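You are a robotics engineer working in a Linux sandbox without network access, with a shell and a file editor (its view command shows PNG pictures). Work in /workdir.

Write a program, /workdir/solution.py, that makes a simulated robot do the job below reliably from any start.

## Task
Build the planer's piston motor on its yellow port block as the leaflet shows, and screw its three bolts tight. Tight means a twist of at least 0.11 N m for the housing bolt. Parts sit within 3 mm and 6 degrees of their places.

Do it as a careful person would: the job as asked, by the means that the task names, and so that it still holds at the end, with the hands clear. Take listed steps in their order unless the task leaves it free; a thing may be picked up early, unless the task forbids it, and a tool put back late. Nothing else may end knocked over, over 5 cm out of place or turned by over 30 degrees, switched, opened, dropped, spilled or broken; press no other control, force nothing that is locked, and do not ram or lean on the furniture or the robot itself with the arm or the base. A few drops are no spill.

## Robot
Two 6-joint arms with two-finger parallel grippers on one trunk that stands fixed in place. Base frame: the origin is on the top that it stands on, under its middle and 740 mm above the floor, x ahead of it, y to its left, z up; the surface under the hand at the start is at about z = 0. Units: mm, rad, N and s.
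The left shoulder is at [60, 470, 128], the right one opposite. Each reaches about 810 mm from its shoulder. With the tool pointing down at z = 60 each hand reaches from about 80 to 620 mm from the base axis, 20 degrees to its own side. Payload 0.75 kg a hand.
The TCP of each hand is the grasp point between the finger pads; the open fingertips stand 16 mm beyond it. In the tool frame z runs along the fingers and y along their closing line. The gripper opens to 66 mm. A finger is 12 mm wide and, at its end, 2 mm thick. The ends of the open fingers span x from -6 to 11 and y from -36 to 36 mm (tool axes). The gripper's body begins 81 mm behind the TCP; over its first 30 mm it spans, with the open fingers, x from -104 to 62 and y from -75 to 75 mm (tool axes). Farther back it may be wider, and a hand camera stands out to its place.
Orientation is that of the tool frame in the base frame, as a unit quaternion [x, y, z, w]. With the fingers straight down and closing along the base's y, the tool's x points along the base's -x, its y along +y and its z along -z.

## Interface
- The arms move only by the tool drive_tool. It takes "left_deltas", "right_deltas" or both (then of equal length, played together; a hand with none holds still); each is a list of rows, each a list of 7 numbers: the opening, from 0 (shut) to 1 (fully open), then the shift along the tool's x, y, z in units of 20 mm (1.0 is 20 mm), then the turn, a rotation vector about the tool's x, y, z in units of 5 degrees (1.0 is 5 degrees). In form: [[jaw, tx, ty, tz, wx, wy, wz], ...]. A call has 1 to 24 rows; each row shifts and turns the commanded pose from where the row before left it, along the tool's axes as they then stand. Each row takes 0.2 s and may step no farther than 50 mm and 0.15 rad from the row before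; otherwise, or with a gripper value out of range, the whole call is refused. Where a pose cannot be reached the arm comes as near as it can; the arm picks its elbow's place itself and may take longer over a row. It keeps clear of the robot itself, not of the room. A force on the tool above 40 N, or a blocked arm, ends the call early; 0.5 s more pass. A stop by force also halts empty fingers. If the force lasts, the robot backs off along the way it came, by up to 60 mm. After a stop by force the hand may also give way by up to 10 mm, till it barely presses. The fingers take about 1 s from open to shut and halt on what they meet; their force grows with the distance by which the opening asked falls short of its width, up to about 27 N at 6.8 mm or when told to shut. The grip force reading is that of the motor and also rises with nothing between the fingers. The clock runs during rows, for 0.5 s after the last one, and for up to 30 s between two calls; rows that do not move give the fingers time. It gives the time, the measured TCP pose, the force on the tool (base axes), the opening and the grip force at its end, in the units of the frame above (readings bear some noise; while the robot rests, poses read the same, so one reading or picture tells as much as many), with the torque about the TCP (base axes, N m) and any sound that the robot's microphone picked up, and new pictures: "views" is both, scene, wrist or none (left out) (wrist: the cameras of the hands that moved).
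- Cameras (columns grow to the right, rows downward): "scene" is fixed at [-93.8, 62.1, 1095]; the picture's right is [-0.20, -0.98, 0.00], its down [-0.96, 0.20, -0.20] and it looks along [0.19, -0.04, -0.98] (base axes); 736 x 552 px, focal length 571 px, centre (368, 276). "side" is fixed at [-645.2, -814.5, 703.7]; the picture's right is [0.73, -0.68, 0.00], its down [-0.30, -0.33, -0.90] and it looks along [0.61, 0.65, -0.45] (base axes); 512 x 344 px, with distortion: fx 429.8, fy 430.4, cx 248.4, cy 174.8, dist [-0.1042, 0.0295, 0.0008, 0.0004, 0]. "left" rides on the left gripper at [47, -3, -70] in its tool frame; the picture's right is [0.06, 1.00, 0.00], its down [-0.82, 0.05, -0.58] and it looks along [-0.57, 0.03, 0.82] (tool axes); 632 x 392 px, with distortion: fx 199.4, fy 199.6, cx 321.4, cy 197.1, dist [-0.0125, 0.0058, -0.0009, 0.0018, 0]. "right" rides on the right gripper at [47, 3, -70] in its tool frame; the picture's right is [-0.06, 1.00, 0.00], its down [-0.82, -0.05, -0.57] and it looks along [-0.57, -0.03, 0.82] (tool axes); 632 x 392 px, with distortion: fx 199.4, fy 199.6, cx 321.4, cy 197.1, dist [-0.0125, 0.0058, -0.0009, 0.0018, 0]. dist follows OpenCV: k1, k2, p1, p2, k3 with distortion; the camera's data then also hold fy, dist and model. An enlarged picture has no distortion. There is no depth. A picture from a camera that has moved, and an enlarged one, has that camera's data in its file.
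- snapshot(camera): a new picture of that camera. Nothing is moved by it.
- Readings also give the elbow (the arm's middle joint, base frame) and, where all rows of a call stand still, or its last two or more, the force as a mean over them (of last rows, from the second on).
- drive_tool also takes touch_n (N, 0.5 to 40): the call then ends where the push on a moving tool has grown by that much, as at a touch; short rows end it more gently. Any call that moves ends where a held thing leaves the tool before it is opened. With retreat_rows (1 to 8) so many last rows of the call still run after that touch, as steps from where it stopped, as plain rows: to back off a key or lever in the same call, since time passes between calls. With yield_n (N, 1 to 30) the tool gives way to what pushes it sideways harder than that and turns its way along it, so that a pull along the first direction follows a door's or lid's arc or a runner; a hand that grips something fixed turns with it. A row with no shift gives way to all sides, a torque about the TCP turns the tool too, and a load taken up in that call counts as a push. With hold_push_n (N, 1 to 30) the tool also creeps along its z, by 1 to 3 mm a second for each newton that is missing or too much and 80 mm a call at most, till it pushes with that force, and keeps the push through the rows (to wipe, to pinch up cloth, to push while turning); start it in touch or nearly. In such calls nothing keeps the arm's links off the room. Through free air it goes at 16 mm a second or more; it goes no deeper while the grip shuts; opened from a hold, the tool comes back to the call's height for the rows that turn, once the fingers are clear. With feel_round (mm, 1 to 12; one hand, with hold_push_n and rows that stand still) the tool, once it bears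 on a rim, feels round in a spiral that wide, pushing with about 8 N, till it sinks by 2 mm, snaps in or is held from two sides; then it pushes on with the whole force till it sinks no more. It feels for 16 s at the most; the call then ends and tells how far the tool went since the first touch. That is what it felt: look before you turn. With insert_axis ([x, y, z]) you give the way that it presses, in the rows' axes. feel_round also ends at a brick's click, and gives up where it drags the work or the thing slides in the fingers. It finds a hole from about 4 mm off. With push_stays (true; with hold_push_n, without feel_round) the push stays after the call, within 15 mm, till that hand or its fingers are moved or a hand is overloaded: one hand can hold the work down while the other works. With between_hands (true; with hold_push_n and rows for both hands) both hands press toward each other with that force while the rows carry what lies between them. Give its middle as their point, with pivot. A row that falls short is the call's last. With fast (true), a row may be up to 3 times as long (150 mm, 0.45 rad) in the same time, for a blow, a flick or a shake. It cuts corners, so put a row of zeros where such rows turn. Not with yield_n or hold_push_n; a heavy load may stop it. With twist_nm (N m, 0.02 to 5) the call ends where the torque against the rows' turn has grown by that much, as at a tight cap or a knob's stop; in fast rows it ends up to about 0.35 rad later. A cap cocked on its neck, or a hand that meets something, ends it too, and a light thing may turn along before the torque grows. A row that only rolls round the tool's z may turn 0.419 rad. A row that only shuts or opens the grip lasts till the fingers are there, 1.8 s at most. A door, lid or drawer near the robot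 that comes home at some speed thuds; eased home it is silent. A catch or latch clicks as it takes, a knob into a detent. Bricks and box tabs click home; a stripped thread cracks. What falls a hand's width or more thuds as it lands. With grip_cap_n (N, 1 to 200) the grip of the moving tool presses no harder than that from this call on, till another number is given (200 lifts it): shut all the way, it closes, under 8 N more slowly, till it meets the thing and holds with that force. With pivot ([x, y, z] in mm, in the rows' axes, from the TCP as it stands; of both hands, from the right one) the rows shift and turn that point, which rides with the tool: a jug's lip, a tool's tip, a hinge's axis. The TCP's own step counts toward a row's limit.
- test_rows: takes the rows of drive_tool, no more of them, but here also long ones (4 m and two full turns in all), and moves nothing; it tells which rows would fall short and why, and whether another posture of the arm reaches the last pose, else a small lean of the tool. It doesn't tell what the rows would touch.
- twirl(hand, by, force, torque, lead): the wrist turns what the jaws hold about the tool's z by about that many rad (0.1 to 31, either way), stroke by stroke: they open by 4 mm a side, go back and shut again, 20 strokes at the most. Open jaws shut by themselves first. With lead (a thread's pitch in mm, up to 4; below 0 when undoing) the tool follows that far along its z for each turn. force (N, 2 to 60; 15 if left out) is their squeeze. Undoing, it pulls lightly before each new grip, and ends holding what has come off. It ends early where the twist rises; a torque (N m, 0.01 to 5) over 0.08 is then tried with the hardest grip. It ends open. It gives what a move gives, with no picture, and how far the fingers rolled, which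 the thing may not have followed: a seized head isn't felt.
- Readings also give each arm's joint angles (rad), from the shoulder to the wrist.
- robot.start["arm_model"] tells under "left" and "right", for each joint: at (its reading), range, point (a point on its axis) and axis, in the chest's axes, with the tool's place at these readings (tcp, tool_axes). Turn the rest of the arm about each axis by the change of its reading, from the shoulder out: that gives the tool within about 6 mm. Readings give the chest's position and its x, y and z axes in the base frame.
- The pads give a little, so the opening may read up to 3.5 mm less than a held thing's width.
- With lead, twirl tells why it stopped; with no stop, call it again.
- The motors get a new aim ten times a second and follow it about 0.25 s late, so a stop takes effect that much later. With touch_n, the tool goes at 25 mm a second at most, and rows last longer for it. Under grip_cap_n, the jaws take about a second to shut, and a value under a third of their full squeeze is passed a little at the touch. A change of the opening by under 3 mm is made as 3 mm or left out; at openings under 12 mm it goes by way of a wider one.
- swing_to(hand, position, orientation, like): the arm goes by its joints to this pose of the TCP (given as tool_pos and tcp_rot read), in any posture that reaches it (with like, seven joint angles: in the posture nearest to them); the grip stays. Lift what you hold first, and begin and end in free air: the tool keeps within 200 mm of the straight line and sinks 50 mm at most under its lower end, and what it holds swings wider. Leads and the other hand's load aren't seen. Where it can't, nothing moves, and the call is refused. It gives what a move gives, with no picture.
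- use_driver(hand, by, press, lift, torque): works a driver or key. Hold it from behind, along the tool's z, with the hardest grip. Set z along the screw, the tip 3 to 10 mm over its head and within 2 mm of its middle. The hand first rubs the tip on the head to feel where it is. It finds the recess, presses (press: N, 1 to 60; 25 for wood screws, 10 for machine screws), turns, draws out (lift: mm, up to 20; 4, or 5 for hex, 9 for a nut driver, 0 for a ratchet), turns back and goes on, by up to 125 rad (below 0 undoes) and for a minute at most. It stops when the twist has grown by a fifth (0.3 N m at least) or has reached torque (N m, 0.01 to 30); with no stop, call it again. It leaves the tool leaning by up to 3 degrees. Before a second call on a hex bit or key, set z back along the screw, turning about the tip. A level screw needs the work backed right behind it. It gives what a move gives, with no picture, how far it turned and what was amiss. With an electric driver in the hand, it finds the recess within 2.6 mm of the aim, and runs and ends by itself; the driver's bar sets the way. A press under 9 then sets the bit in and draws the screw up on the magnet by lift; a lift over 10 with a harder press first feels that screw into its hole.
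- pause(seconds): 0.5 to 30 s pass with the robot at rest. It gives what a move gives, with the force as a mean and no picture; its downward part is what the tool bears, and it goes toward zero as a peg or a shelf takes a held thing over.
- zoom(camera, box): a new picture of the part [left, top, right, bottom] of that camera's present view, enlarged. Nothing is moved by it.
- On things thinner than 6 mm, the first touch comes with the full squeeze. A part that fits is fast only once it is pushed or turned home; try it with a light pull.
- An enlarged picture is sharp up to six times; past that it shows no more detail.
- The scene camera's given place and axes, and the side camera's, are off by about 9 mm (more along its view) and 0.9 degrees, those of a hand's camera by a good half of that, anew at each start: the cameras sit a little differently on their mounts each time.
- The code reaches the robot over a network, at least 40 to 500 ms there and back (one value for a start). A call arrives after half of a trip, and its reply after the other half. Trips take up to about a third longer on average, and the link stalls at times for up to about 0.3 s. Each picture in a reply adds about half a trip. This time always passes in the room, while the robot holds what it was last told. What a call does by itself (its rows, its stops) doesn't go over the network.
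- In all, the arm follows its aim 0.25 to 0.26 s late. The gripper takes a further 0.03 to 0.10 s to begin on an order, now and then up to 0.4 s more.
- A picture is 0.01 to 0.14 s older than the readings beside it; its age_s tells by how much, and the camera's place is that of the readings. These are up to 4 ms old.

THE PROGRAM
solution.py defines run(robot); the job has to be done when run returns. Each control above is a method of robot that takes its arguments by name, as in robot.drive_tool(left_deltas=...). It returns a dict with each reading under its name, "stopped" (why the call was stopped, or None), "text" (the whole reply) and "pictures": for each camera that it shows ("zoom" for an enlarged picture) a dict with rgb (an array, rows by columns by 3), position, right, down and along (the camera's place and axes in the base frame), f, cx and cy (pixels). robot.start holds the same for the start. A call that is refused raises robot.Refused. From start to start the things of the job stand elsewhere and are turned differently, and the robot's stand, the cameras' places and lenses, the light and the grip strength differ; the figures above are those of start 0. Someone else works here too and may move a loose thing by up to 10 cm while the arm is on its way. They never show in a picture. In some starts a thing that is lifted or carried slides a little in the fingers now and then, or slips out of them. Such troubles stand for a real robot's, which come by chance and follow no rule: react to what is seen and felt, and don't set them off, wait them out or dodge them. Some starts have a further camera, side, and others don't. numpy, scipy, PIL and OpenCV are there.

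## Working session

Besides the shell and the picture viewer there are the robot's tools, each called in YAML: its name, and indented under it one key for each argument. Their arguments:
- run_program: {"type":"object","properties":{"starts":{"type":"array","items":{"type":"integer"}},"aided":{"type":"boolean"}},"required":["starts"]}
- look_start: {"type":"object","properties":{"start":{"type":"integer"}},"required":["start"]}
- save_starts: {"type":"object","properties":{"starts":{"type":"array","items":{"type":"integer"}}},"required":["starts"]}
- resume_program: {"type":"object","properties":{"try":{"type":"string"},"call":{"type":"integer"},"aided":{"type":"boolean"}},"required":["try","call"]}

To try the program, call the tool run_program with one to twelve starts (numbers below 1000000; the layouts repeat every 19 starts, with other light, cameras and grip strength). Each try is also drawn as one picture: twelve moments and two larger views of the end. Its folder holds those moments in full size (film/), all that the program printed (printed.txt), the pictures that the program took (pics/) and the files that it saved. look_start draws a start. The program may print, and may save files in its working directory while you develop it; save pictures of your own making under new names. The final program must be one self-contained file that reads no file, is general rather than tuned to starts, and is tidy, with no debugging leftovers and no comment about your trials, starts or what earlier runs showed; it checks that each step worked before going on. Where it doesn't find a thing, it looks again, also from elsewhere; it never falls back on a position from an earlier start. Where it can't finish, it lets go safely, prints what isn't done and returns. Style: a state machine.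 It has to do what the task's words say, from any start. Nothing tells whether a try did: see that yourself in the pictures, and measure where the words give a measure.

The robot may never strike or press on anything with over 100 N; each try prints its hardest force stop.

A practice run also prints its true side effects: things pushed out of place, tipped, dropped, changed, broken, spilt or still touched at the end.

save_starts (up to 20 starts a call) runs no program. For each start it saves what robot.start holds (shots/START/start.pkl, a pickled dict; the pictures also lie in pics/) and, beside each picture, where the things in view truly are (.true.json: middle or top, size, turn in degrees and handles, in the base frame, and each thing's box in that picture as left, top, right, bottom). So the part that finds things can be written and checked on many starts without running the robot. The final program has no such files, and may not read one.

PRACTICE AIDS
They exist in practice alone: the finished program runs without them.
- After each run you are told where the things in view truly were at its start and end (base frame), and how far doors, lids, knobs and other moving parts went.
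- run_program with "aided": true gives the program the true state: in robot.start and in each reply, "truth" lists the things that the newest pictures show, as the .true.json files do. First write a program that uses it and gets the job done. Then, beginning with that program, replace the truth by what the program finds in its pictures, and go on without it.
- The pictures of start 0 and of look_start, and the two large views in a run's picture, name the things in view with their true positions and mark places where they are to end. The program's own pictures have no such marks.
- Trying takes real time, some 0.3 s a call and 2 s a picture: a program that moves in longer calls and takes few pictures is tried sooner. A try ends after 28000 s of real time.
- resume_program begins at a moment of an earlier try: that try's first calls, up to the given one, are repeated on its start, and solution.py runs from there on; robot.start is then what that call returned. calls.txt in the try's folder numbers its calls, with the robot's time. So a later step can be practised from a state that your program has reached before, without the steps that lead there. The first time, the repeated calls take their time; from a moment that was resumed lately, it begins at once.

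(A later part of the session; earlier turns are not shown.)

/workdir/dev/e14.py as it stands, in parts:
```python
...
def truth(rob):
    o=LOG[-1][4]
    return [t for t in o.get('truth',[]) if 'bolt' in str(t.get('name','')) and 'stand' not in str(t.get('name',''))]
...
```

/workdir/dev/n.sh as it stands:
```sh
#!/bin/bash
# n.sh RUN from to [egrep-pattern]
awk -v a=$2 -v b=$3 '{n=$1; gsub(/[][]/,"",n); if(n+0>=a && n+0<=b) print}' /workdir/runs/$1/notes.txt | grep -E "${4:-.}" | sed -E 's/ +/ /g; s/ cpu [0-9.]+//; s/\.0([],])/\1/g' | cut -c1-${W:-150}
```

```bash
cd /workdir; cat > dev/r.sh <<'E'
#!/bin/bash
# recovery story of a run
W=${W:-130} /workdir/dev/n.sh $1 ${2:-0} ${3:-99999} 'DROPPED|COMB|CONFIRM|SWUNG|TROUBLE|FAILED|PLACED|HOLD|truth.*, ([4-9][0-9]|1[0-9][0-9])\]$' | grep -v "rehearsed\|HOLD.*crowd [0-9] .*lean \(0\|9\|12\) .*tests 1$" | sed 's/PLACED \([a-z ]*\).*/PLACED \1/; s/motor //; s/Trouble//' | uniq -f1
E
chmod +x dev/r.sh; for s in 0 1; do echo == $s; dev/r.sh 031_start$s 150 | head -90; done
```

```text
== 0
[162] PLACED piston retainer 
[181] truth piston [[234, -119, 7], 85, 89]
[182] truth piston [[236, -120, 6], 138, 89]
[183] DROPPED piston row 13 of 25 [201.38 -54.83 184.32]
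[193] CONFIRM piston False [201.03 -56.8 28.08] 0 -> [201.03 -56.8 28.08] 0
[202] CONFIRM piston False [ 65.44 -260.4 28.08] 0 -> [ 65.44 -260.4 28.08] 0
[206] COMB [ 101. -157. 301. 43.] 0 [[241, -119, 6], [271, -114, 6]]
[214] CONFIRM piston True [ 241.39 -118.55 6.42] 89 -> [ 240.95 -118.78 7.13] 90
[230] DROPPED piston row lift [ 56.6 -217.98 100.71]
[240] CONFIRM piston False [ 56.89 -219.57 27.98] 0 -> [ 56.89 -219.57 27.98] 0
[248] CONFIRM piston False [ 64.48 -213.99 27.98] 0 -> [ 64.48 -213.99 27.98] 0
[252] COMB [ -43. -320. 157. -120.] 0 [[57, -220, 42], [73, -198, 26]]
[260] CONFIRM piston True [ 56.79 -220.1 42.42] 0 -> [ 56.9 -219.84 42.12] 0
[295] PLACED piston 
[309] truth piston [[8, -156, 7], -113, 89]
[310] DROPPED piston row lift [ 52.72 -161.98 105.33]
[320] CONFIRM piston False [ 52.85 -164.15 27.74] 0 -> [ 52.85 -164.15 27.74] 0
[328] CONFIRM piston False [ 64.24 -167.61 27.74] 0 -> [ 64.24 -167.61 27.74] 0
[332] COMB [ -47. -264. 153. -64.] 0 [[12, -157, 6], [13, -156, 8]]
[345] CONFIRM piston True [ 12. -157.27 6.03] 85 -> [ 12.86 -155.65 5.74] 89
[359] truth piston [[96, -248, 24], -148, 89]
[361] DROPPED piston row 3 of 25 [ 117.51 -239.37 190.26]
[371] CONFIRM piston False [ 117.49 -240.94 28.17] 0 -> [ 117.49 -240.94 28.17] 0
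[379] CONFIRM piston False [ 110.25 -259.8 28.17] 0 -> [ 110.25 -259.8 28.17] 0
[383] COMB [ 17. -341. 217. -141.] 0 [[99, -250, 25], [109, -268, 25]]
[391] CONFIRM piston True [ 98.93 -250.07 24.81] 91 -> [ 101.61 -247.69 24.3 ] 97
[406] truth piston [[115, -229, 24], -143, 88]
[407] DROPPED piston row lift [ 108.06 -207.55 101.5 ]
[417] CONFIRM piston False [ 107.23 -209.48 28.22] 0 -> [ 107.23 -209.48 28.22] 0
[425] CONFIRM piston False [ 111.18 -214.02 28.22] 0 -> [ 111.18 -214.02 28.22] 0
[429] COMB [ 7. -309. 207. -109.] 0 [[118, -230, 25], [146, -235, 25]]
[442] CONFIRM piston True [ 117.64 -229.96 24.82] 93 -> [ 120.29 -227.68 23.93] 89
[456] truth piston [[115, -124, 11], 177, 76]
[457] truth piston [[101, -63, 7], -78, 89]
[458] DROPPED piston row 8 of 19 [161.64 -68.47 186.59]
[468] CONFIRM piston False [161.24 -70.67 28.13] 0 -> [161.24 -70.67 28.13] 0
[476] CONFIRM piston False [ 110.81 -167.76 28.13] 0 -> [ 110.81 -167.76 28.13] 0
[480] COMB [ 61. -171. 261. 29.] 0 [[106, -63, 6], [86, -44, 7]]
[488] CONFIRM piston True [105.62 -62.64 6.27] 85 -> [106.13 -62.49 6.39] 90
[502] truth piston [[196, -173, 7], -90, 89]
[504] DROPPED piston row 8 of 21 [ 180.87 -126.82 186.27]
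[514] CONFIRM piston False [ 180.57 -128. 28.32] 0 -> [ 180.57 -128. 28.32] 0
[522] CONFIRM piston False [ 157.54 -260.41 28.32] 0 -> [ 157.54 -260.41 28.32] 0
[526] COMB [ 81. -228. 281. -28.] 0 [[224, -188, 7]]
[539] CONFIRM piston False [ 224.19 -188.5 6.63] 84 -> [ 226.5 -188.79 5.5 ] 87
[544] COMB [ 81. -228. 281. -28.] -1.3 [[226, -188, 7]]
[557] CONFIRM piston False [ 225.8 -188.01 6.9 ] 91 -> [ 225.44 -186.79 7.19] 90
[561] COMB [ 137. -240. 293. -80.] 0 []
[565] COMB [ -20. -240. 137. -80.] 0 []
[573] COMB [137. -80. 293. 80.] 0 [[169, 1, 17]]
[581] CONFIRM piston False [169.01 1.43 17.15] 90 -> [169.01 1.43 17.15] 90
[585] COMB [-20. -80. 137. 80.] 0 [[12, -40, 7], [12, -40, 6]]
[597] CONFIRM piston False [ 12.12 -39.53 7.07] 91 -> [ 12.12 -39.53 7.07] 91
[605] CONFIRM piston False [ 12.14 -40.37 6.46] 89 -> [ 12.14 -40.37 6.46] 89
[609] COMB [ 293. -240. 450. -80.] 0 [[444, -186, 6], [441, -148, 7]]
[617] CONFIRM piston False [ 444.44 -186. 6.38] 88 -> [ 444.44 -186. 6.38] 88
[625] CONFIRM piston False [ 441.14 -147.72 6.8 ] 92 -> [ 441.14 -147.72 6.8 ] 92
[625] TROUBLE find piston 14 Lost('dev: search cut')
[625] FAILED piston 14
[641] truth piston [[237, -120, 7], 127, 89]
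[641] truth piston [[218, -108, 7], 128, 89]
[642] truth piston [[217, -107, 7], 127, 89]
[643] DROPPED piston row 7 of 19 [ 184.55 -115.8 187.1 ]
[653] CONFIRM piston False [ 184. -117.41 28.31] 0 -> [ 184. -117.41 28.31] 0
[661] CONFIRM piston False [ 156.99 -213.79 28.31] 0 -> [ 156.99 -213.79 28.31] 0
[665] COMB [ 84. -217. 284. -17.] 0 [[224, -105, 7], [222, -81, 17]]
[673] CONFIRM piston True [ 223.55 -104.53 6.85] 87 -> [ 222.47 -105.62 6.25] 87
[692] DROPPED piston row lift [ 154.58 -178.38 103.58]
[702] CONFIRM piston False [ 154.34 -179.47 28.34] 0 -> [ 154.34 -179.47 28.34] 0
[710] CONFIRM piston False [ 156.76 -167.79 28.34] 0 -> [ 156.76 -167.79 28.34] 0
[714] COMB [ 54. -279. 254. -79.] 0 [[155, -180, 43], [225, -190, 6]]
[722] CONFIRM piston True [ 154.81 -179.79 42.88] 1 -> [ 155.02 -179.54 42.95] 0
[752] PLACED piston 
[753] HOLD piston cost 335 crowd 292 head 49 lean 22 [ 253.61 -104.93 21.88] tests 1
[774] TROUBLE fetch piston 12 ('the hand is held up')
[784] CONFIRM piston True [ 242. -119.14 7.41] 90 -> [ 244.58 -117.71 3.54] 91
[786] HOLD piston cost 54 crowd 23 head 337 lean 33 [ -13.94 -144.18 19.59] tests 2
[807] truth piston [[8, -156, 6], -112, 89]
[808] truth piston [[8, -156, 7], -112, 89]
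[809] truth piston [[8, -155, 7], -112, 89]
[810] truth piston [[9, -156, 53], -119, 56]
[812] SWUNG piston tilt 57 [ 12.93 -155.34 51.6 ] w 12.4 pivot [ 0.05 -0.06 47.01]
[813] truth piston [[95, -68, 147], -36, 66]
[826] TROUBLE fit piston 12 ('the piston is held up')
[891] TROUBLE fit piston 12 TimeoutError('dev cap')
== 1
[165] PLACED cylinder barrel 
[191] PLACED ball guide 
[216] PLACED piston retainer 
[233] truth piston [[217, -132, 7], -65, 89]
[235] DROPPED piston row 13 of 25 [191.44 -57.7 187.59]
[245] CONFIRM piston False [190.97 -59.26 27.97] 0 -> [190.97 -59.26 27.97] 0
[254] CONFIRM piston False [ 55.74 -261.4 27.97] 0 -> [ 55.74 -261.4 27.97] 0
[258] COMB [ 91. -159. 291. 41.] 0 [[214, -134, 7], [167, -30, 17]]
[266] CONFIRM piston True [ 214.03 -134.1 7.05] 88 -> [ 214.05 -134.1 6.65] 89
[296] PLACED piston 
[312] truth piston [[59, -124, 10], 59, 95]
[313] truth piston [[114, -48, 7], -140, 89]
[313] DROPPED piston row lift [ 63.44 -164.87 100. ]
[314] truth piston [[113, -50, 7], 71, 89]
[323] CONFIRM piston False [ 63.59 -166.13 28.12] 0 -> [ 63.59 -166.13 28.12] 0
[331] CONFIRM piston False [ 55.37 -169.2 28.12] 0 -> [ 55.37 -169.2 28.12] 0
[335] COMB [ -36. -266. 164. -66.] 0 [[109, -50, 8], [87, -53, 7]]
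[343] CONFIRM piston True [109.09 -50.38 7.69] 86 -> [110.05 -51.21 6.73] 90
[357] truth piston [[193, -102, 12], 48, 75]
[358] truth piston [[199, -101, 12], 174, 75]
[359] DROPPED piston row 12 of 25 [169.91 -62.29 188.2 ]
[369] CONFIRM piston False [169.37 -64.18 28.04] 0 -> [169.37 -64.18 28.04] 0
[377] CONFIRM piston False [ 102.13 -261.66 28.04] 0 -> [ 102.13 -261.66 28.04] 0
[381] COMB [ 69. -164. 269. 36.] 0 [[198, -103, 7], [213, -81, 17]]
[389] CONFIRM piston True [ 197.53 -102.99 6.9 ] 88 -> [ 196.27 -102.85 11.34] 77
[420] PLACED piston 
[435] DROPPED piston row lift [ 99.96 -157.25 103.47]
[445] CONFIRM piston False [ 99.49 -159.5 28.15] 0 -> [ 99.49 -159.5 28.15] 0
[453] CONFIRM piston False [ 102.39 -169.3 28.15] 0 -> [ 102.39 -169.3 28.15] 0
[457] COMB [ -1. -259. 199. -59.] 0 [[100, -152, 26], [83, -142, 11]]
[465] CONFIRM piston False [ 100.08 -152. 26.02] 4 -> [ 100.08 -152. 26.02] 4
[473] CONFIRM piston False [ 82.92 -141.55 10.68] 91 -> [ 82.92 -141.55 10.68] 91
[477] COMB [ -1. -259. 199. -59.] -1.3 [[108, -159, 27], [130, -158, 26]]
[485] CONFIRM piston False [ 108.04 -159.42 27.19] 7 -> [ 108.04 -159.42 27.19] 7
[493] CONFIRM piston False [ 129.63 -157.68 25.69] 92 -> [ 129.63 -157.68 25.69] 92
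[497] COMB [ -20. -240. 137. -80.] 0 [[104, -150, 29]]
[501] COMB [ 137. -240. 293. -80.] 0 []
[505] COMB [-20. -80. 137. 80.] 0 []
[509] COMB [ -20. -400. 137. -240.] 0 []
[513] COMB [137. -80. 293. 80.] 0 [[167, -32, 17]]
[521] CONFIRM piston False [166.67 -31.93 16.89] 92 -> [166.67 -31.93 16.89] 92
[521] TROUBLE find piston 13 Lost('dev: search cut')
[521] FAILED piston 13
[533] TROUBLE fetch piston 12 ('stopped in row 7 (right hand): the held thing left the tool; the commanded pose is now the 
[543] CONFIRM piston True [ 147.64 -262.56 27.97] 0 -> [ 147.91 -261.36 28.29] 0
[558] DROPPED piston row lift [ 160.16 -262.1 101.54]
[568] CONFIRM piston False [ 159.6 -263.75 27.32] 0 -> [ 159.6 -263.75 27.32] 0
[576] CONFIRM piston False [ 147.82 -261.13 27.32] 0 -> [ 147.82 -261.13 27.32] 0
[580] COMB [ 60. -364. 260. -164.] 0 [[163, -256, 28]]
[588] CONFIRM piston False [ 162.97 -255.93 27.86] 8 -> [ 162.97 -255.93 27.86] 8
[592] COMB [ 60. -364. 260. -164.] -1.3 [[167, -266, 26], [183, -286, 7]]
[600] CONFIRM piston False [ 166.78 -266.42 25.53] 4 -> [ 166.78 -266.42 25.53] 4
[608] CONFIRM piston False [ 183.01 -285.64 7.21] 84 -> [ 183.01 -285.64 7.21] 84
[612] COMB [ 137. -400. 293. -240.] 0 [[159, -264, 43]]
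[616] COMB [ -20. -400. 137. -240.] 0 []
[620] COMB [ 137. -240. 293. -80.] 0 []
[624] COMB [ -20. -240. 137. -80.] 0 [[104, -151, 29]]
[637] CONFIRM piston False [ 104.27 -150.54 28.93] 10 -> [ 103.86 -157.25 37.48] 6
[642] COMB [ 293. -400. 450. -240.] 0 [[299, -292, 7]]
[650] CONFIRM piston False [ 299.32 -292. 6.95] 91 -> [ 299.32 -292. 6.95] 91
[650] TROUBLE find piston 12 Lost('dev: search cut')
[650] FAILED piston 12
[682] PLACED piston 
[711] HOLD piston cost 230 crowd 211 head 23 lean 22 [ 231.58 -126.89 21.71] tests 1
[739] SWUNG piston tilt 61 [ 219.9 -135.68 45.55] w 12.2 pivot [-2.75 0.75 46.9 ]
[754] PLACED piston 
[755] HOLD piston cost 140 crowd 125 head 314 lean -11 [ 97.7 -37.85 20.62] tests 1
[778] SWUNG piston tilt 33 [103.47 -43.82 40.82] w 12.2 pivot [-0.92 -0.52 44.88]
[828] TROUBLE fit piston 8 ('the piston is held up')
[846] truth piston [[196, 24, 117], -22, 42]
[849] truth piston [[193, 24, 112], -27, 56]
[852] PLACED piston 
[853] HOLD piston cost 25 crowd 18 head 106 lean 11 [190.68 -82.95 30.77] tests 1
[874] SWUNG piston tilt 69 [ 197.11 -101.03 67.6 ] w 12.2 pivot [ 0.71 -0.56 45.8 ]
[878] truth piston [[169, 147, 7], -175, 89]
[879] TROUBLE fit piston 7 ('the piston is held up')
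[887] TROUBLE fit piston 7 ('the place for the piston is not seen')
[890] FAILED piston 7
[891] truth piston [[187, -60, 138], 77, 70]
[892] truth piston [[199, -100, 52], 173, 73]
[893] truth piston [[199, -101, 12], 176, 76]
[894] truth piston [[199, -102, 12], 177, 76]
[895] truth piston [[199, -102, 12], 174, 75]
[910] truth drive shaft [[278, -55, 29], 155, 106]
[911] truth drive shaft [[297, -62, 10], 5, 92]
[912] DROPPED drive shaft row 5 of 18 [ 234.59 -110.95 242.12]
[922] CONFIRM drive shaft False [ 234.63 -111.62 57.54] 0 -> [ 234.63 -111.62 57.54] 0
[930] CONFIRM drive shaft False [ 246.02 -167.13 57.54] 0 -> [ 246.02 -167.13 57.54] 0
[934] COMB [ 135. -212. 335. -12.] 0 [[301, -62, 9], [296, -77, 25]]
[942] CONFIRM drive shaft True [301.27 -62.11 9.29] 87 -> [294.28 -63.72 9.43] 92
```

```bash
cd /workdir; ls; wc -l src/*; cat build.sh
```

```text
__pycache__
build.sh
dev
pics
runs
shots
solution.py
src
start0
  116 src/00_head.py
  147 src/10_shapes.py
   67 src/15_parts.py
  252 src/20_vision.py
   33 src/25_fingers.py
   92 src/30_estimate.py
  284 src/40_arm.py
  201 src/50_sight.py
  257 src/60_hands.py
  154 src/70_fitting.py
  254 src/80_job.py
 1857 total
#!/bin/bash
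# usage: build.sh final | build.sh [experiment.py ...]
cd /workdir
if [ "$1" = final ]; then cat src/*.py > solution.py; else cat src/*.py dev/harness.py "$@" > solution.py; fi
python3 -m py_compile solution.py && wc -l solution.py
```

```bash
cd /workdir; cat src/00_head.py src/10_shapes.py src/15_parts.py
```

```text
"""Builds the piston motor on its port block and tightens the three housing bolts.

Every part is found and followed by fitting a model of its edges to the pictures. The hands are
steered joint by joint, with the joints' friction allowed for, until the held part is seen to stand
over its place. Units: mm, rad and N; poses are 4 x 4 matrices.
"""
import copy
import functools

import cv2
import numpy as np
from scipy.spatial.transform import Rotation

DEG = np.pi / 180
UP = np.array([0.0, 0.0, 1.0])
DOWN = np.diag([-1.0, 1.0, -1.0])
OPENING = 66.0
TIP = 18.15


class Trouble(Exception):
    """A step did not go as it should."""


class Lost(Trouble):
    """A thing is nowhere to be seen."""


# ---------------------------------------------------------------------------------------- poses

def pose(position=(0, 0, 0), rotation=None):
    T = np.eye(4)
    T[:3, 3] = position
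    if rotation is not None:
        T[:3, :3] = rotation
    return T


def rot(vector):
    return cv2.Rodrigues(np.asarray(vector, float))[0]


def rotvec(R):
    return Rotation.from_matrix(R).as_rotvec()


def upright(x=0.0, y=0.0, z=0.0, yaw=0.0):
    return pose((x, y, z), rot(UP * yaw))


def pointing_down(point, heading, lean=0.0):
    """A tool pose whose camera faces along `heading`. The fingers point down, and by `lean` ahead."""
    return pose(point, rot(UP * heading) @ DOWN @ rot([0, -lean, 0]))


def raised(T, height):
    return pose(UP * height) @ T


def inv(T):
    return pose(-T[:3, :3].T @ T[:3, 3], T[:3, :3].T)


def apply(T, points):
    return np.asarray(points, float) @ T[:3, :3].T + T[:3, 3]


def moved(T, twist):
    """T shifted by twist[:3] and turned about its own origin by twist[3:], both in outer axes."""
    return pose(T[:3, 3] + twist[:3], rot(twist[3:]) @ T[:3, :3])


def twist_between(A, B):
    """The twist that takes pose A to pose B."""
    return np.r_[B[:3, 3] - A[:3, 3], rotvec(B[:3, :3] @ A[:3, :3].T)]


def spread(T, sigmas):
    """The covariance, in outer axes, of a twist with these spreads along and about T's own axes."""
    axes = np.kron(np.eye(2), T[:3, :3])
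    return axes @ np.diag(np.square(sigmas)) @ axes.T


def carried(lever):
    """The matrix that refers a twist to a point `lever` away from its origin."""
    matrix = np.eye(6)
    matrix[:3, 3:] = np.cross(np.eye(3), lever).T
    return matrix


def yaw_of(T):
    return np.arctan2(T[1, 0] - T[0, 1], T[0, 0] + T[1, 1])


def tilt_of(T):
    return np.arccos(np.clip(T[2, 2], -1, 1))


def is_fallen(T):
    return tilt_of(T) > 35 * DEG


def distance_across(a, b):
    """The distance between two points as seen from above."""
    return np.hypot(a[0] - b[0], a[1] - b[1])


def wrap(angle, period=2 * np.pi):
    return (angle + period / 2) % period - period / 2


def ring(radius, count, phase=0.0):
    angles = phase + 2 * np.pi * np.arange(count) / count
    return np.c_[radius * np.cos(angles), radius * np.sin(angles)]


# --------------------------------------------------------------------------------------- shapes

def outline(discs, grow, spacing=1.0):
    """Evenly spaced points and outward normals on the convex hull of discs (x, y, radius)."""
    normals = ring(1.0, 720, 0.001)
    owner = np.argmax(normals @ discs[:, :2].T + discs[:, 2], axis=1)
    rim = discs[owner, :2] + normals * (discs[owner, 2:] + grow)
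    rim, normals = np.r_[rim, rim[:1]], np.r_[normals, normals[:1]]
    along = np.r_[0, np.cumsum(np.linalg.norm(np.diff(rim, axis=0), axis=1))]
    count = max(12, int(along[-1] / spacing))
    stations = (np.arange(count) + 0.5) * along[-1] / count
    both = np.array([np.interp(stations, along, column) for column in np.c_[rim, normals].T]).T
    return both[:, :2], both[:, 2:]


def radii_between(profile, z0, z1):
    """The radii of a profile [(radius, z), ...] at the two ends of a slab, or None outside it."""
    for (ra, za), (rb, zb) in zip(profile, profile[1:]):
        if za <= z0 and z1 <= zb and zb > za:
            return [ra + (rb - ra) * (z - za) / (zb - za) for z in (z0, z1)]
    return None


class Solid:
    """An upright solid with round holes.

    Its cross-section is the convex hull of `discs`, grown by the radius that `profile` gives for
    each height. `holes` is a list of (centres, profile). Profiles run from the bottom up; a third
    entry False in a profile's point marks an edge that is too faint to be looked for.
    """

    def __init__(self, profile, holes=(), discs=((0, 0, 0),), spacing=1.0):
        self.discs = np.array(discs, float)
        self.profile = [point[:2] for point in profile]
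        self.rims = [(self.discs, point[0], point[1], 1) for point in profile if point[2:] != (False,)]
        bores = []
        for centres, bore in holes:
            centres = np.array(centres, float).reshape(-1, 2)
            bores.append((centres, [point[:2] for point in bore]))
            self.rims += [(np.array([[x, y, 0]]), point[0], point[1], -1)
                          for point in bore if point[2:] != (False,) for x, y in centres]
        self.spacing, self.top = spacing, self.profile[-1][1]
        self.faces = ring(1.0, 48)
        self.support = (self.faces @ self.discs[:, :2].T + self.discs[:, 2]).max(axis=1)
        levels = sorted({z for _, z in self.profile} | {z for _, bore in bores for _, z in bore})
        self.slabs = []
        for z0, z1 in zip(levels, levels[1:]):
            outer = radii_between(self.profile, z0, z1)
            inner = [(centres, radii_between(bore, z0, z1)) for centres, bore in bores]
            if outer is not None:
                self.slabs.append((z0, z1, outer, [hole for hole in inner if hole[1] is not None]))

    def edges(self):
        """Points on the solid's rims, with the rims' directions there."""
        points, tangents = [np.zeros((0, 3))], [np.zeros((0, 3))]
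        for discs, grow, z, _ in self.rims:
            rim, normals = outline(discs, grow, self.spacing)
            points.append(np.c_[rim, np.full(len(rim), z)])
            tangents.append(np.c_[-normals[:, 1], normals[:, 0], np.zeros(len(rim))])
        return np.vstack(points), np.vstack(tangents)

    def skin(self):
        """A few points all over the outside."""
        return np.array([(x, y, z) for grow, z in self.profile for x, y in outline(self.discs, grow, 12)[0]])

    def limbs(self, eye):
        """Points on the lines where a round solid's sides turn away from the eye."""
        points, tangents = [np.zeros((0, 3))], [np.zeros((0, 3))]
        centre = self.discs[0, :2]
        offset = eye[:2] - centre
        reach, bearing = np.hypot(*offset), np.arctan2(offset[1], offset[0])
        for (ra, za), (rb, zb) in zip(self.profile, self.profile[1:]):
            if len(self.discs) == 1 and ra == rb and zb - za > 2.5 and reach > 1.2 * ra:
                heights = np.arange(za + 0.5, zb - 0.4, self.spacing)
                for angle in bearing + np.arccos(ra / reach) * np.array([-1, 1]):
                    points.append(np.c_[np.tile(centre + ring(ra, 1, angle)[0], (len(heights), 1)), heights])
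                    tangents.append(np.tile(UP, (len(heights), 1)))
        return np.vstack(points), np.vstack(tangents)

    def gaps(self, points):
        """How far points lie outside the solid's widest outline."""
        return (points[:, :2] @ self.faces.T - self.support).max(axis=1) - max(radius for radius, _ in self.profile)

    def hides(self, points, eye, slack):
        """Which points the solid hides from the eye; it counts as thinner all round by `slack`."""
        hidden = np.zeros(len(points), bool)
        rays = eye - points
        rise = np.where(np.abs(rays[:, 2]) < 1e-6, 1e-6, rays[:, 2])
        for z0, z1, outer, holes in self.slabs:
            t = np.clip((np.array([[z0 + 0.02], [z1 - 0.02]]) - points[:, 2]) / rise, 0, 1)
            index = np.flatnonzero((t[0] != t[1]) & ~hidden)
            ends = points[index] + t[:, index, None] * rays[index]
            share = (ends[..., 2] - z0) / (z1 - z0)
            crossed = self._crosses(ends[..., :2], outer[0] + (outer[1] - outer[0]) * share - slack)
            for centres, (ra, rb) in holes:
                gaps = np.linalg.norm(ends[:, :, None, :2] - centres, axis=3)
                crossed &= ~(gaps < (ra + (rb - ra) * share + slack)[..., None]).all(axis=0).any(axis=1)
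            hidden[index[crossed]] = True
        return hidden

    def _crosses(self, ends, radii):
        if len(self.discs) == 1:
            a, step = ends[0] - self.discs[0, :2], ends[1] - ends[0]
            s = np.clip(-(a * step).sum(axis=1) / ((step ** 2).sum(axis=1) + 1e-9), 0, 1)
            return np.any([np.linalg.norm(a + u[:, None] * step, axis=1) < radii[0] + u * (radii[1] - radii[0])
                           for u in (s, 0 * s, 0 * s + 1)], axis=0)
        a, b = ends @ self.faces.T - self.support - radii[..., None]
        s = a / np.where(a == b, 1e-9, a - b)
        enter = np.where(a > 0, np.where(b > 0, 2, s), 0).max(axis=1)
        leave = np.where((b > 0) & (a <= 0), s, 1).min(axis=1)
        return enter < leave


class Shape:
    """A rigid thing made of solids. It looks the same after a turn by `period` about its z.

    `lines` lists further edges, each as a row of points.
    """

    def __init__(self, name, solids, period=0.0, lines=()):
        self.name, self.solids, self.period = name, solids, period
        edges = [solid.edges() for solid in solids]
        for line in lines:
            steps = np.gradient(line, axis=0)
            edges.append((line, steps / np.linalg.norm(steps, axis=1, keepdims=True)))
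        self.points, self.tangents = map(np.vstack, zip(*edges))
        self.skin = np.vstack([solid.skin() for solid in solids])
        self.height = max(solid.top for solid in solids)
        self.middle = UP * self.height / 2
        self.radius = np.hypot(*self.points[:, :2].T).max()

    def box(self, T, margin):
        """Points that enclose the shape at the pose T."""
        return apply(T, [(x, y, z) for x, y in ring(self.radius + margin, 12) for z in (0, self.height)])

    def bottom(self, T):
        """The height of the shape's lowest point at the pose T."""
        return apply(T, self.skin)[:, 2].min()

    def contours(self, eye):
        parts = [(self.points, self.tangents)] + [solid.limbs(eye) for solid in self.solids]
        return map(np.vstack, zip(*parts))

    def hides(self, points, eye, slack):
        return np.any([solid.hides(points, eye, slack) for solid in self.solids], axis=0)


AXIS = (0, 0)
LUGS = ring(47, 3)
BORES = ring(21.5, 9)
FLANGE = [(x, y, 10) for x, y in LUGS] + [(0, 0, 40)]
WASHERS = [(x, y) for x in (-63, 63) for y in (-73, 73)]
PINS = [(-24, 0), (24, 0)]
BLOCK = Shape("port block", [
    Solid([(0, 0), (0, 10)], discs=[(x, y, 8) for x in (-67, 67) for y in (-77, 77)], spacing=2),
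    *[Solid([(6.85, 10, False), (6.85, 11.3)], discs=[(x, y, 0)]) for x, y in WASHERS],
    Solid([(0, 10), (0, 44)], [(LUGS, [(4.1, 20, False), (4.1, 41.8), (6.4, 44)])], FLANGE),
    Solid([(32, 44), (32, 46.8), (30.8, 48)]),
    Solid([(10, 48), (10, 57.5), (8.5, 59)], [(AXIS, [(5.4, 48, False), (5.4, 57.5), (6.85, 59)])]),
    *[Solid([(2, 48), (2, 51, False), (0.5, 53, False)], discs=[(x, y, 0)], spacing=0.7) for x, y in PINS],
], 2 * np.pi)
VALVE = Shape("valve plate", [Solid([(29.5, 0), (29.5, 4.65, False), (29.15, 5)], [
    (AXIS, [(10.35, 0), (10.35, 3.8), (11.55, 5)]), (PINS, [(2.65, 0), (2.65, 3.8), (3.85, 5)])])], np.pi,
    [np.c_[ring(radius, 136, phase)[:35], np.full(35, 5)] for radius in (19, 23.9) for phase in (45 * DEG, 225 * DEG)])
BARREL = Shape("cylinder barrel", [
    Solid([(30, 0), (30, 39.8, False), (29.8, 40)], [(BORES, [(6.2, 5, False), (6.2, 39.2), (7, 40)])]),
    Solid([(10, 40), (10, 47.1), (9.1, 48)], [(AXIS, [(7.3, 40, False), (7.3, 47), (8.3, 48)])])], 40 * DEG)
GUIDE = Shape("ball guide", [Solid([(14.5, 0), (14.5, 7.6), (14.1, 8), (12.55, 8), (12.3, 11, False), (11.2, 14)],
                                   [(AXIS, [(11.3, 0, False), (10.35, 1), (10.35, 14)])], spacing=0.6)])
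RETAINER = Shape("piston retainer", [Solid([(30, 0), (30, 3.65, False), (29.65, 4)], [
    (AXIS, [(13, 0), (13, 4)]), (BORES, [(6.57, 0), (6.57, 4)])])], 40 * DEG)
PISTON = Shape("piston", [Solid([(4.4, 0), (5.95, 1.6), (5.95, 34.6), (5.2, 35.4), (5.2, 36.3, False), (5.9, 39, False),
                                 (5.9, 45, False), (7, 45), (7, 49)], spacing=0.5)])
ROTOR = Shape("retainer with its pistons", RETAINER.solids + [
    Solid([(7, 4), (7, 8)], discs=[(x, y, 0)], spacing=0.8) for x, y in BORES], 40 * DEG)
SHAFT = Shape("drive shaft", [Solid([(5, 0), (5, 15, False), (5.8, 15, False), (5.8, 22, False), (7.2, 24, False),
                                     (7.2, 46.5, False), (9.5, 46.5), (9.5, 60), (8, 61.5), (8, 105.5), (6.5, 107)],
                                    spacing=0.6)])
THRUST = Shape("thrust plate", [Solid([(29.5, 0), (29.5, 4.65, False), (29.15, 5)],
                                      [(AXIS, [(9.95, 0), (9.95, 3.8), (11.15, 5)])])])
HOUSING = Shape("motor housing", [
    Solid([(36.4, 0), (36.4, 72, False)]),
    *[Solid([(10, 0), (10, 72, False)], discs=[(x, y, 0)]) for x, y in LUGS],
    Solid([(0, 72), (0, 79.8, False), (-0.2, 80)], [(LUGS, [(4.5, 72, False), (4.5, 78.8), (5.8, 80)])], FLANGE),
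    Solid([(15.1, 80), (15.1, 98)], [(AXIS, [(8.8, 80, False), (8.8, 98)])])], 120 * DEG)
HEXAGON = np.c_[ring(1, 6, 30 * DEG), np.zeros(6)]
BOLT = Shape("housing bolt", [
    Solid([(2.8, 0, False), (3.9, 2.7), (3.9, 88.5, False), (8.5, 88.5), (8.5, 90.5)], spacing=0.6),
    Solid([(0, 90.5), (0, 98.7)], discs=7.5 * HEXAGON, spacing=0.5),
    Solid([(0, 98.7, False), (0, 100)], discs=6.55 * HEXAGON, spacing=0.5),
], 60 * DEG, [np.linspace(corner + 91 * UP, corner + 98.3 * UP, 14) for corner in 7.5 * HEXAGON])

TRAY_HOLES = [(x, y) for x in (-46, 0, 46) for y in (-46, 0, 46)]
TRAY = Shape("piston tray", [
    Solid([(0, 0, False), (0, 4)], discs=[(x, y, 5) for x in (-58, 58) for y in (-78, 78)], spacing=2),
    Solid([(0, 4, False), (0, 18.3)], [(TRAY_HOLES, [(7.4, 4, False), (7.4, 18.3)])],
          [(x, y, 4) for x in (-59, 59) for y in (-59, 59)], spacing=1.5)], np.pi)
SHAFT_HOLE = (0, 69)
BOLT_HOLES = [(0, 23), (0, -23), (0, -69)]
STAND = Shape("bolt stand", [
    Solid([(0, 0, False), (0, 4)], discs=[(x, y, 5) for x in (-13, 13) for y in (-100, 100)], spacing=1.5),
    Solid([(0, 4, False), (0, 34)], [(SHAFT_HOLE, [(8.2, 4, False), (8.2, 34)]), (BOLT_HOLES, [(5.1, 4, False), (5.1, 34)])],
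          [(x, y, 4) for x in (-14, 14) for y in (-81, 81)], spacing=1.5)], 2 * np.pi)
RAIL_TOP = 13.0
RAIL = Shape("plate rail", [Solid([(0, 0, False), (0, RAIL_TOP)], spacing=3,
                                  discs=[(x, y, 1) for x in (-125, 125) for y in (-16, 16)])], np.pi)
DISCS = {BARREL: 40, RETAINER: 4, VALVE: 5, THRUST: 5}
RODS = (PISTON, SHAFT, BOLT)
# How a fallen rod stands out from what it lies on. First the contrast that says nothing either way, then
# stretches of the rod: from and to, offsets on it and beside it, and weights for being warmer and lighter.
TINTS = {PISTON: (0.28, [(39, 48, 4, 10, (1, 0)), (4, 33, 2.5, 9, (-0.6, 0))]),
         SHAFT: (0.0, [(3, 21, 3, 7.5, (-0.3, 0)), (63, 104, 5.5, 10.5, (-0.4, 0))]),
         BOLT: (0.42, [(21, 86, 2, 6.5, (0, -0.3)), (92, 99, 6, 10, (0, -0.5))])}
WEIGHTS = {BARREL: 3.5, HOUSING: 3.0, SHAFT: 1.3, VALVE: 0.9, THRUST: 0.9}
```

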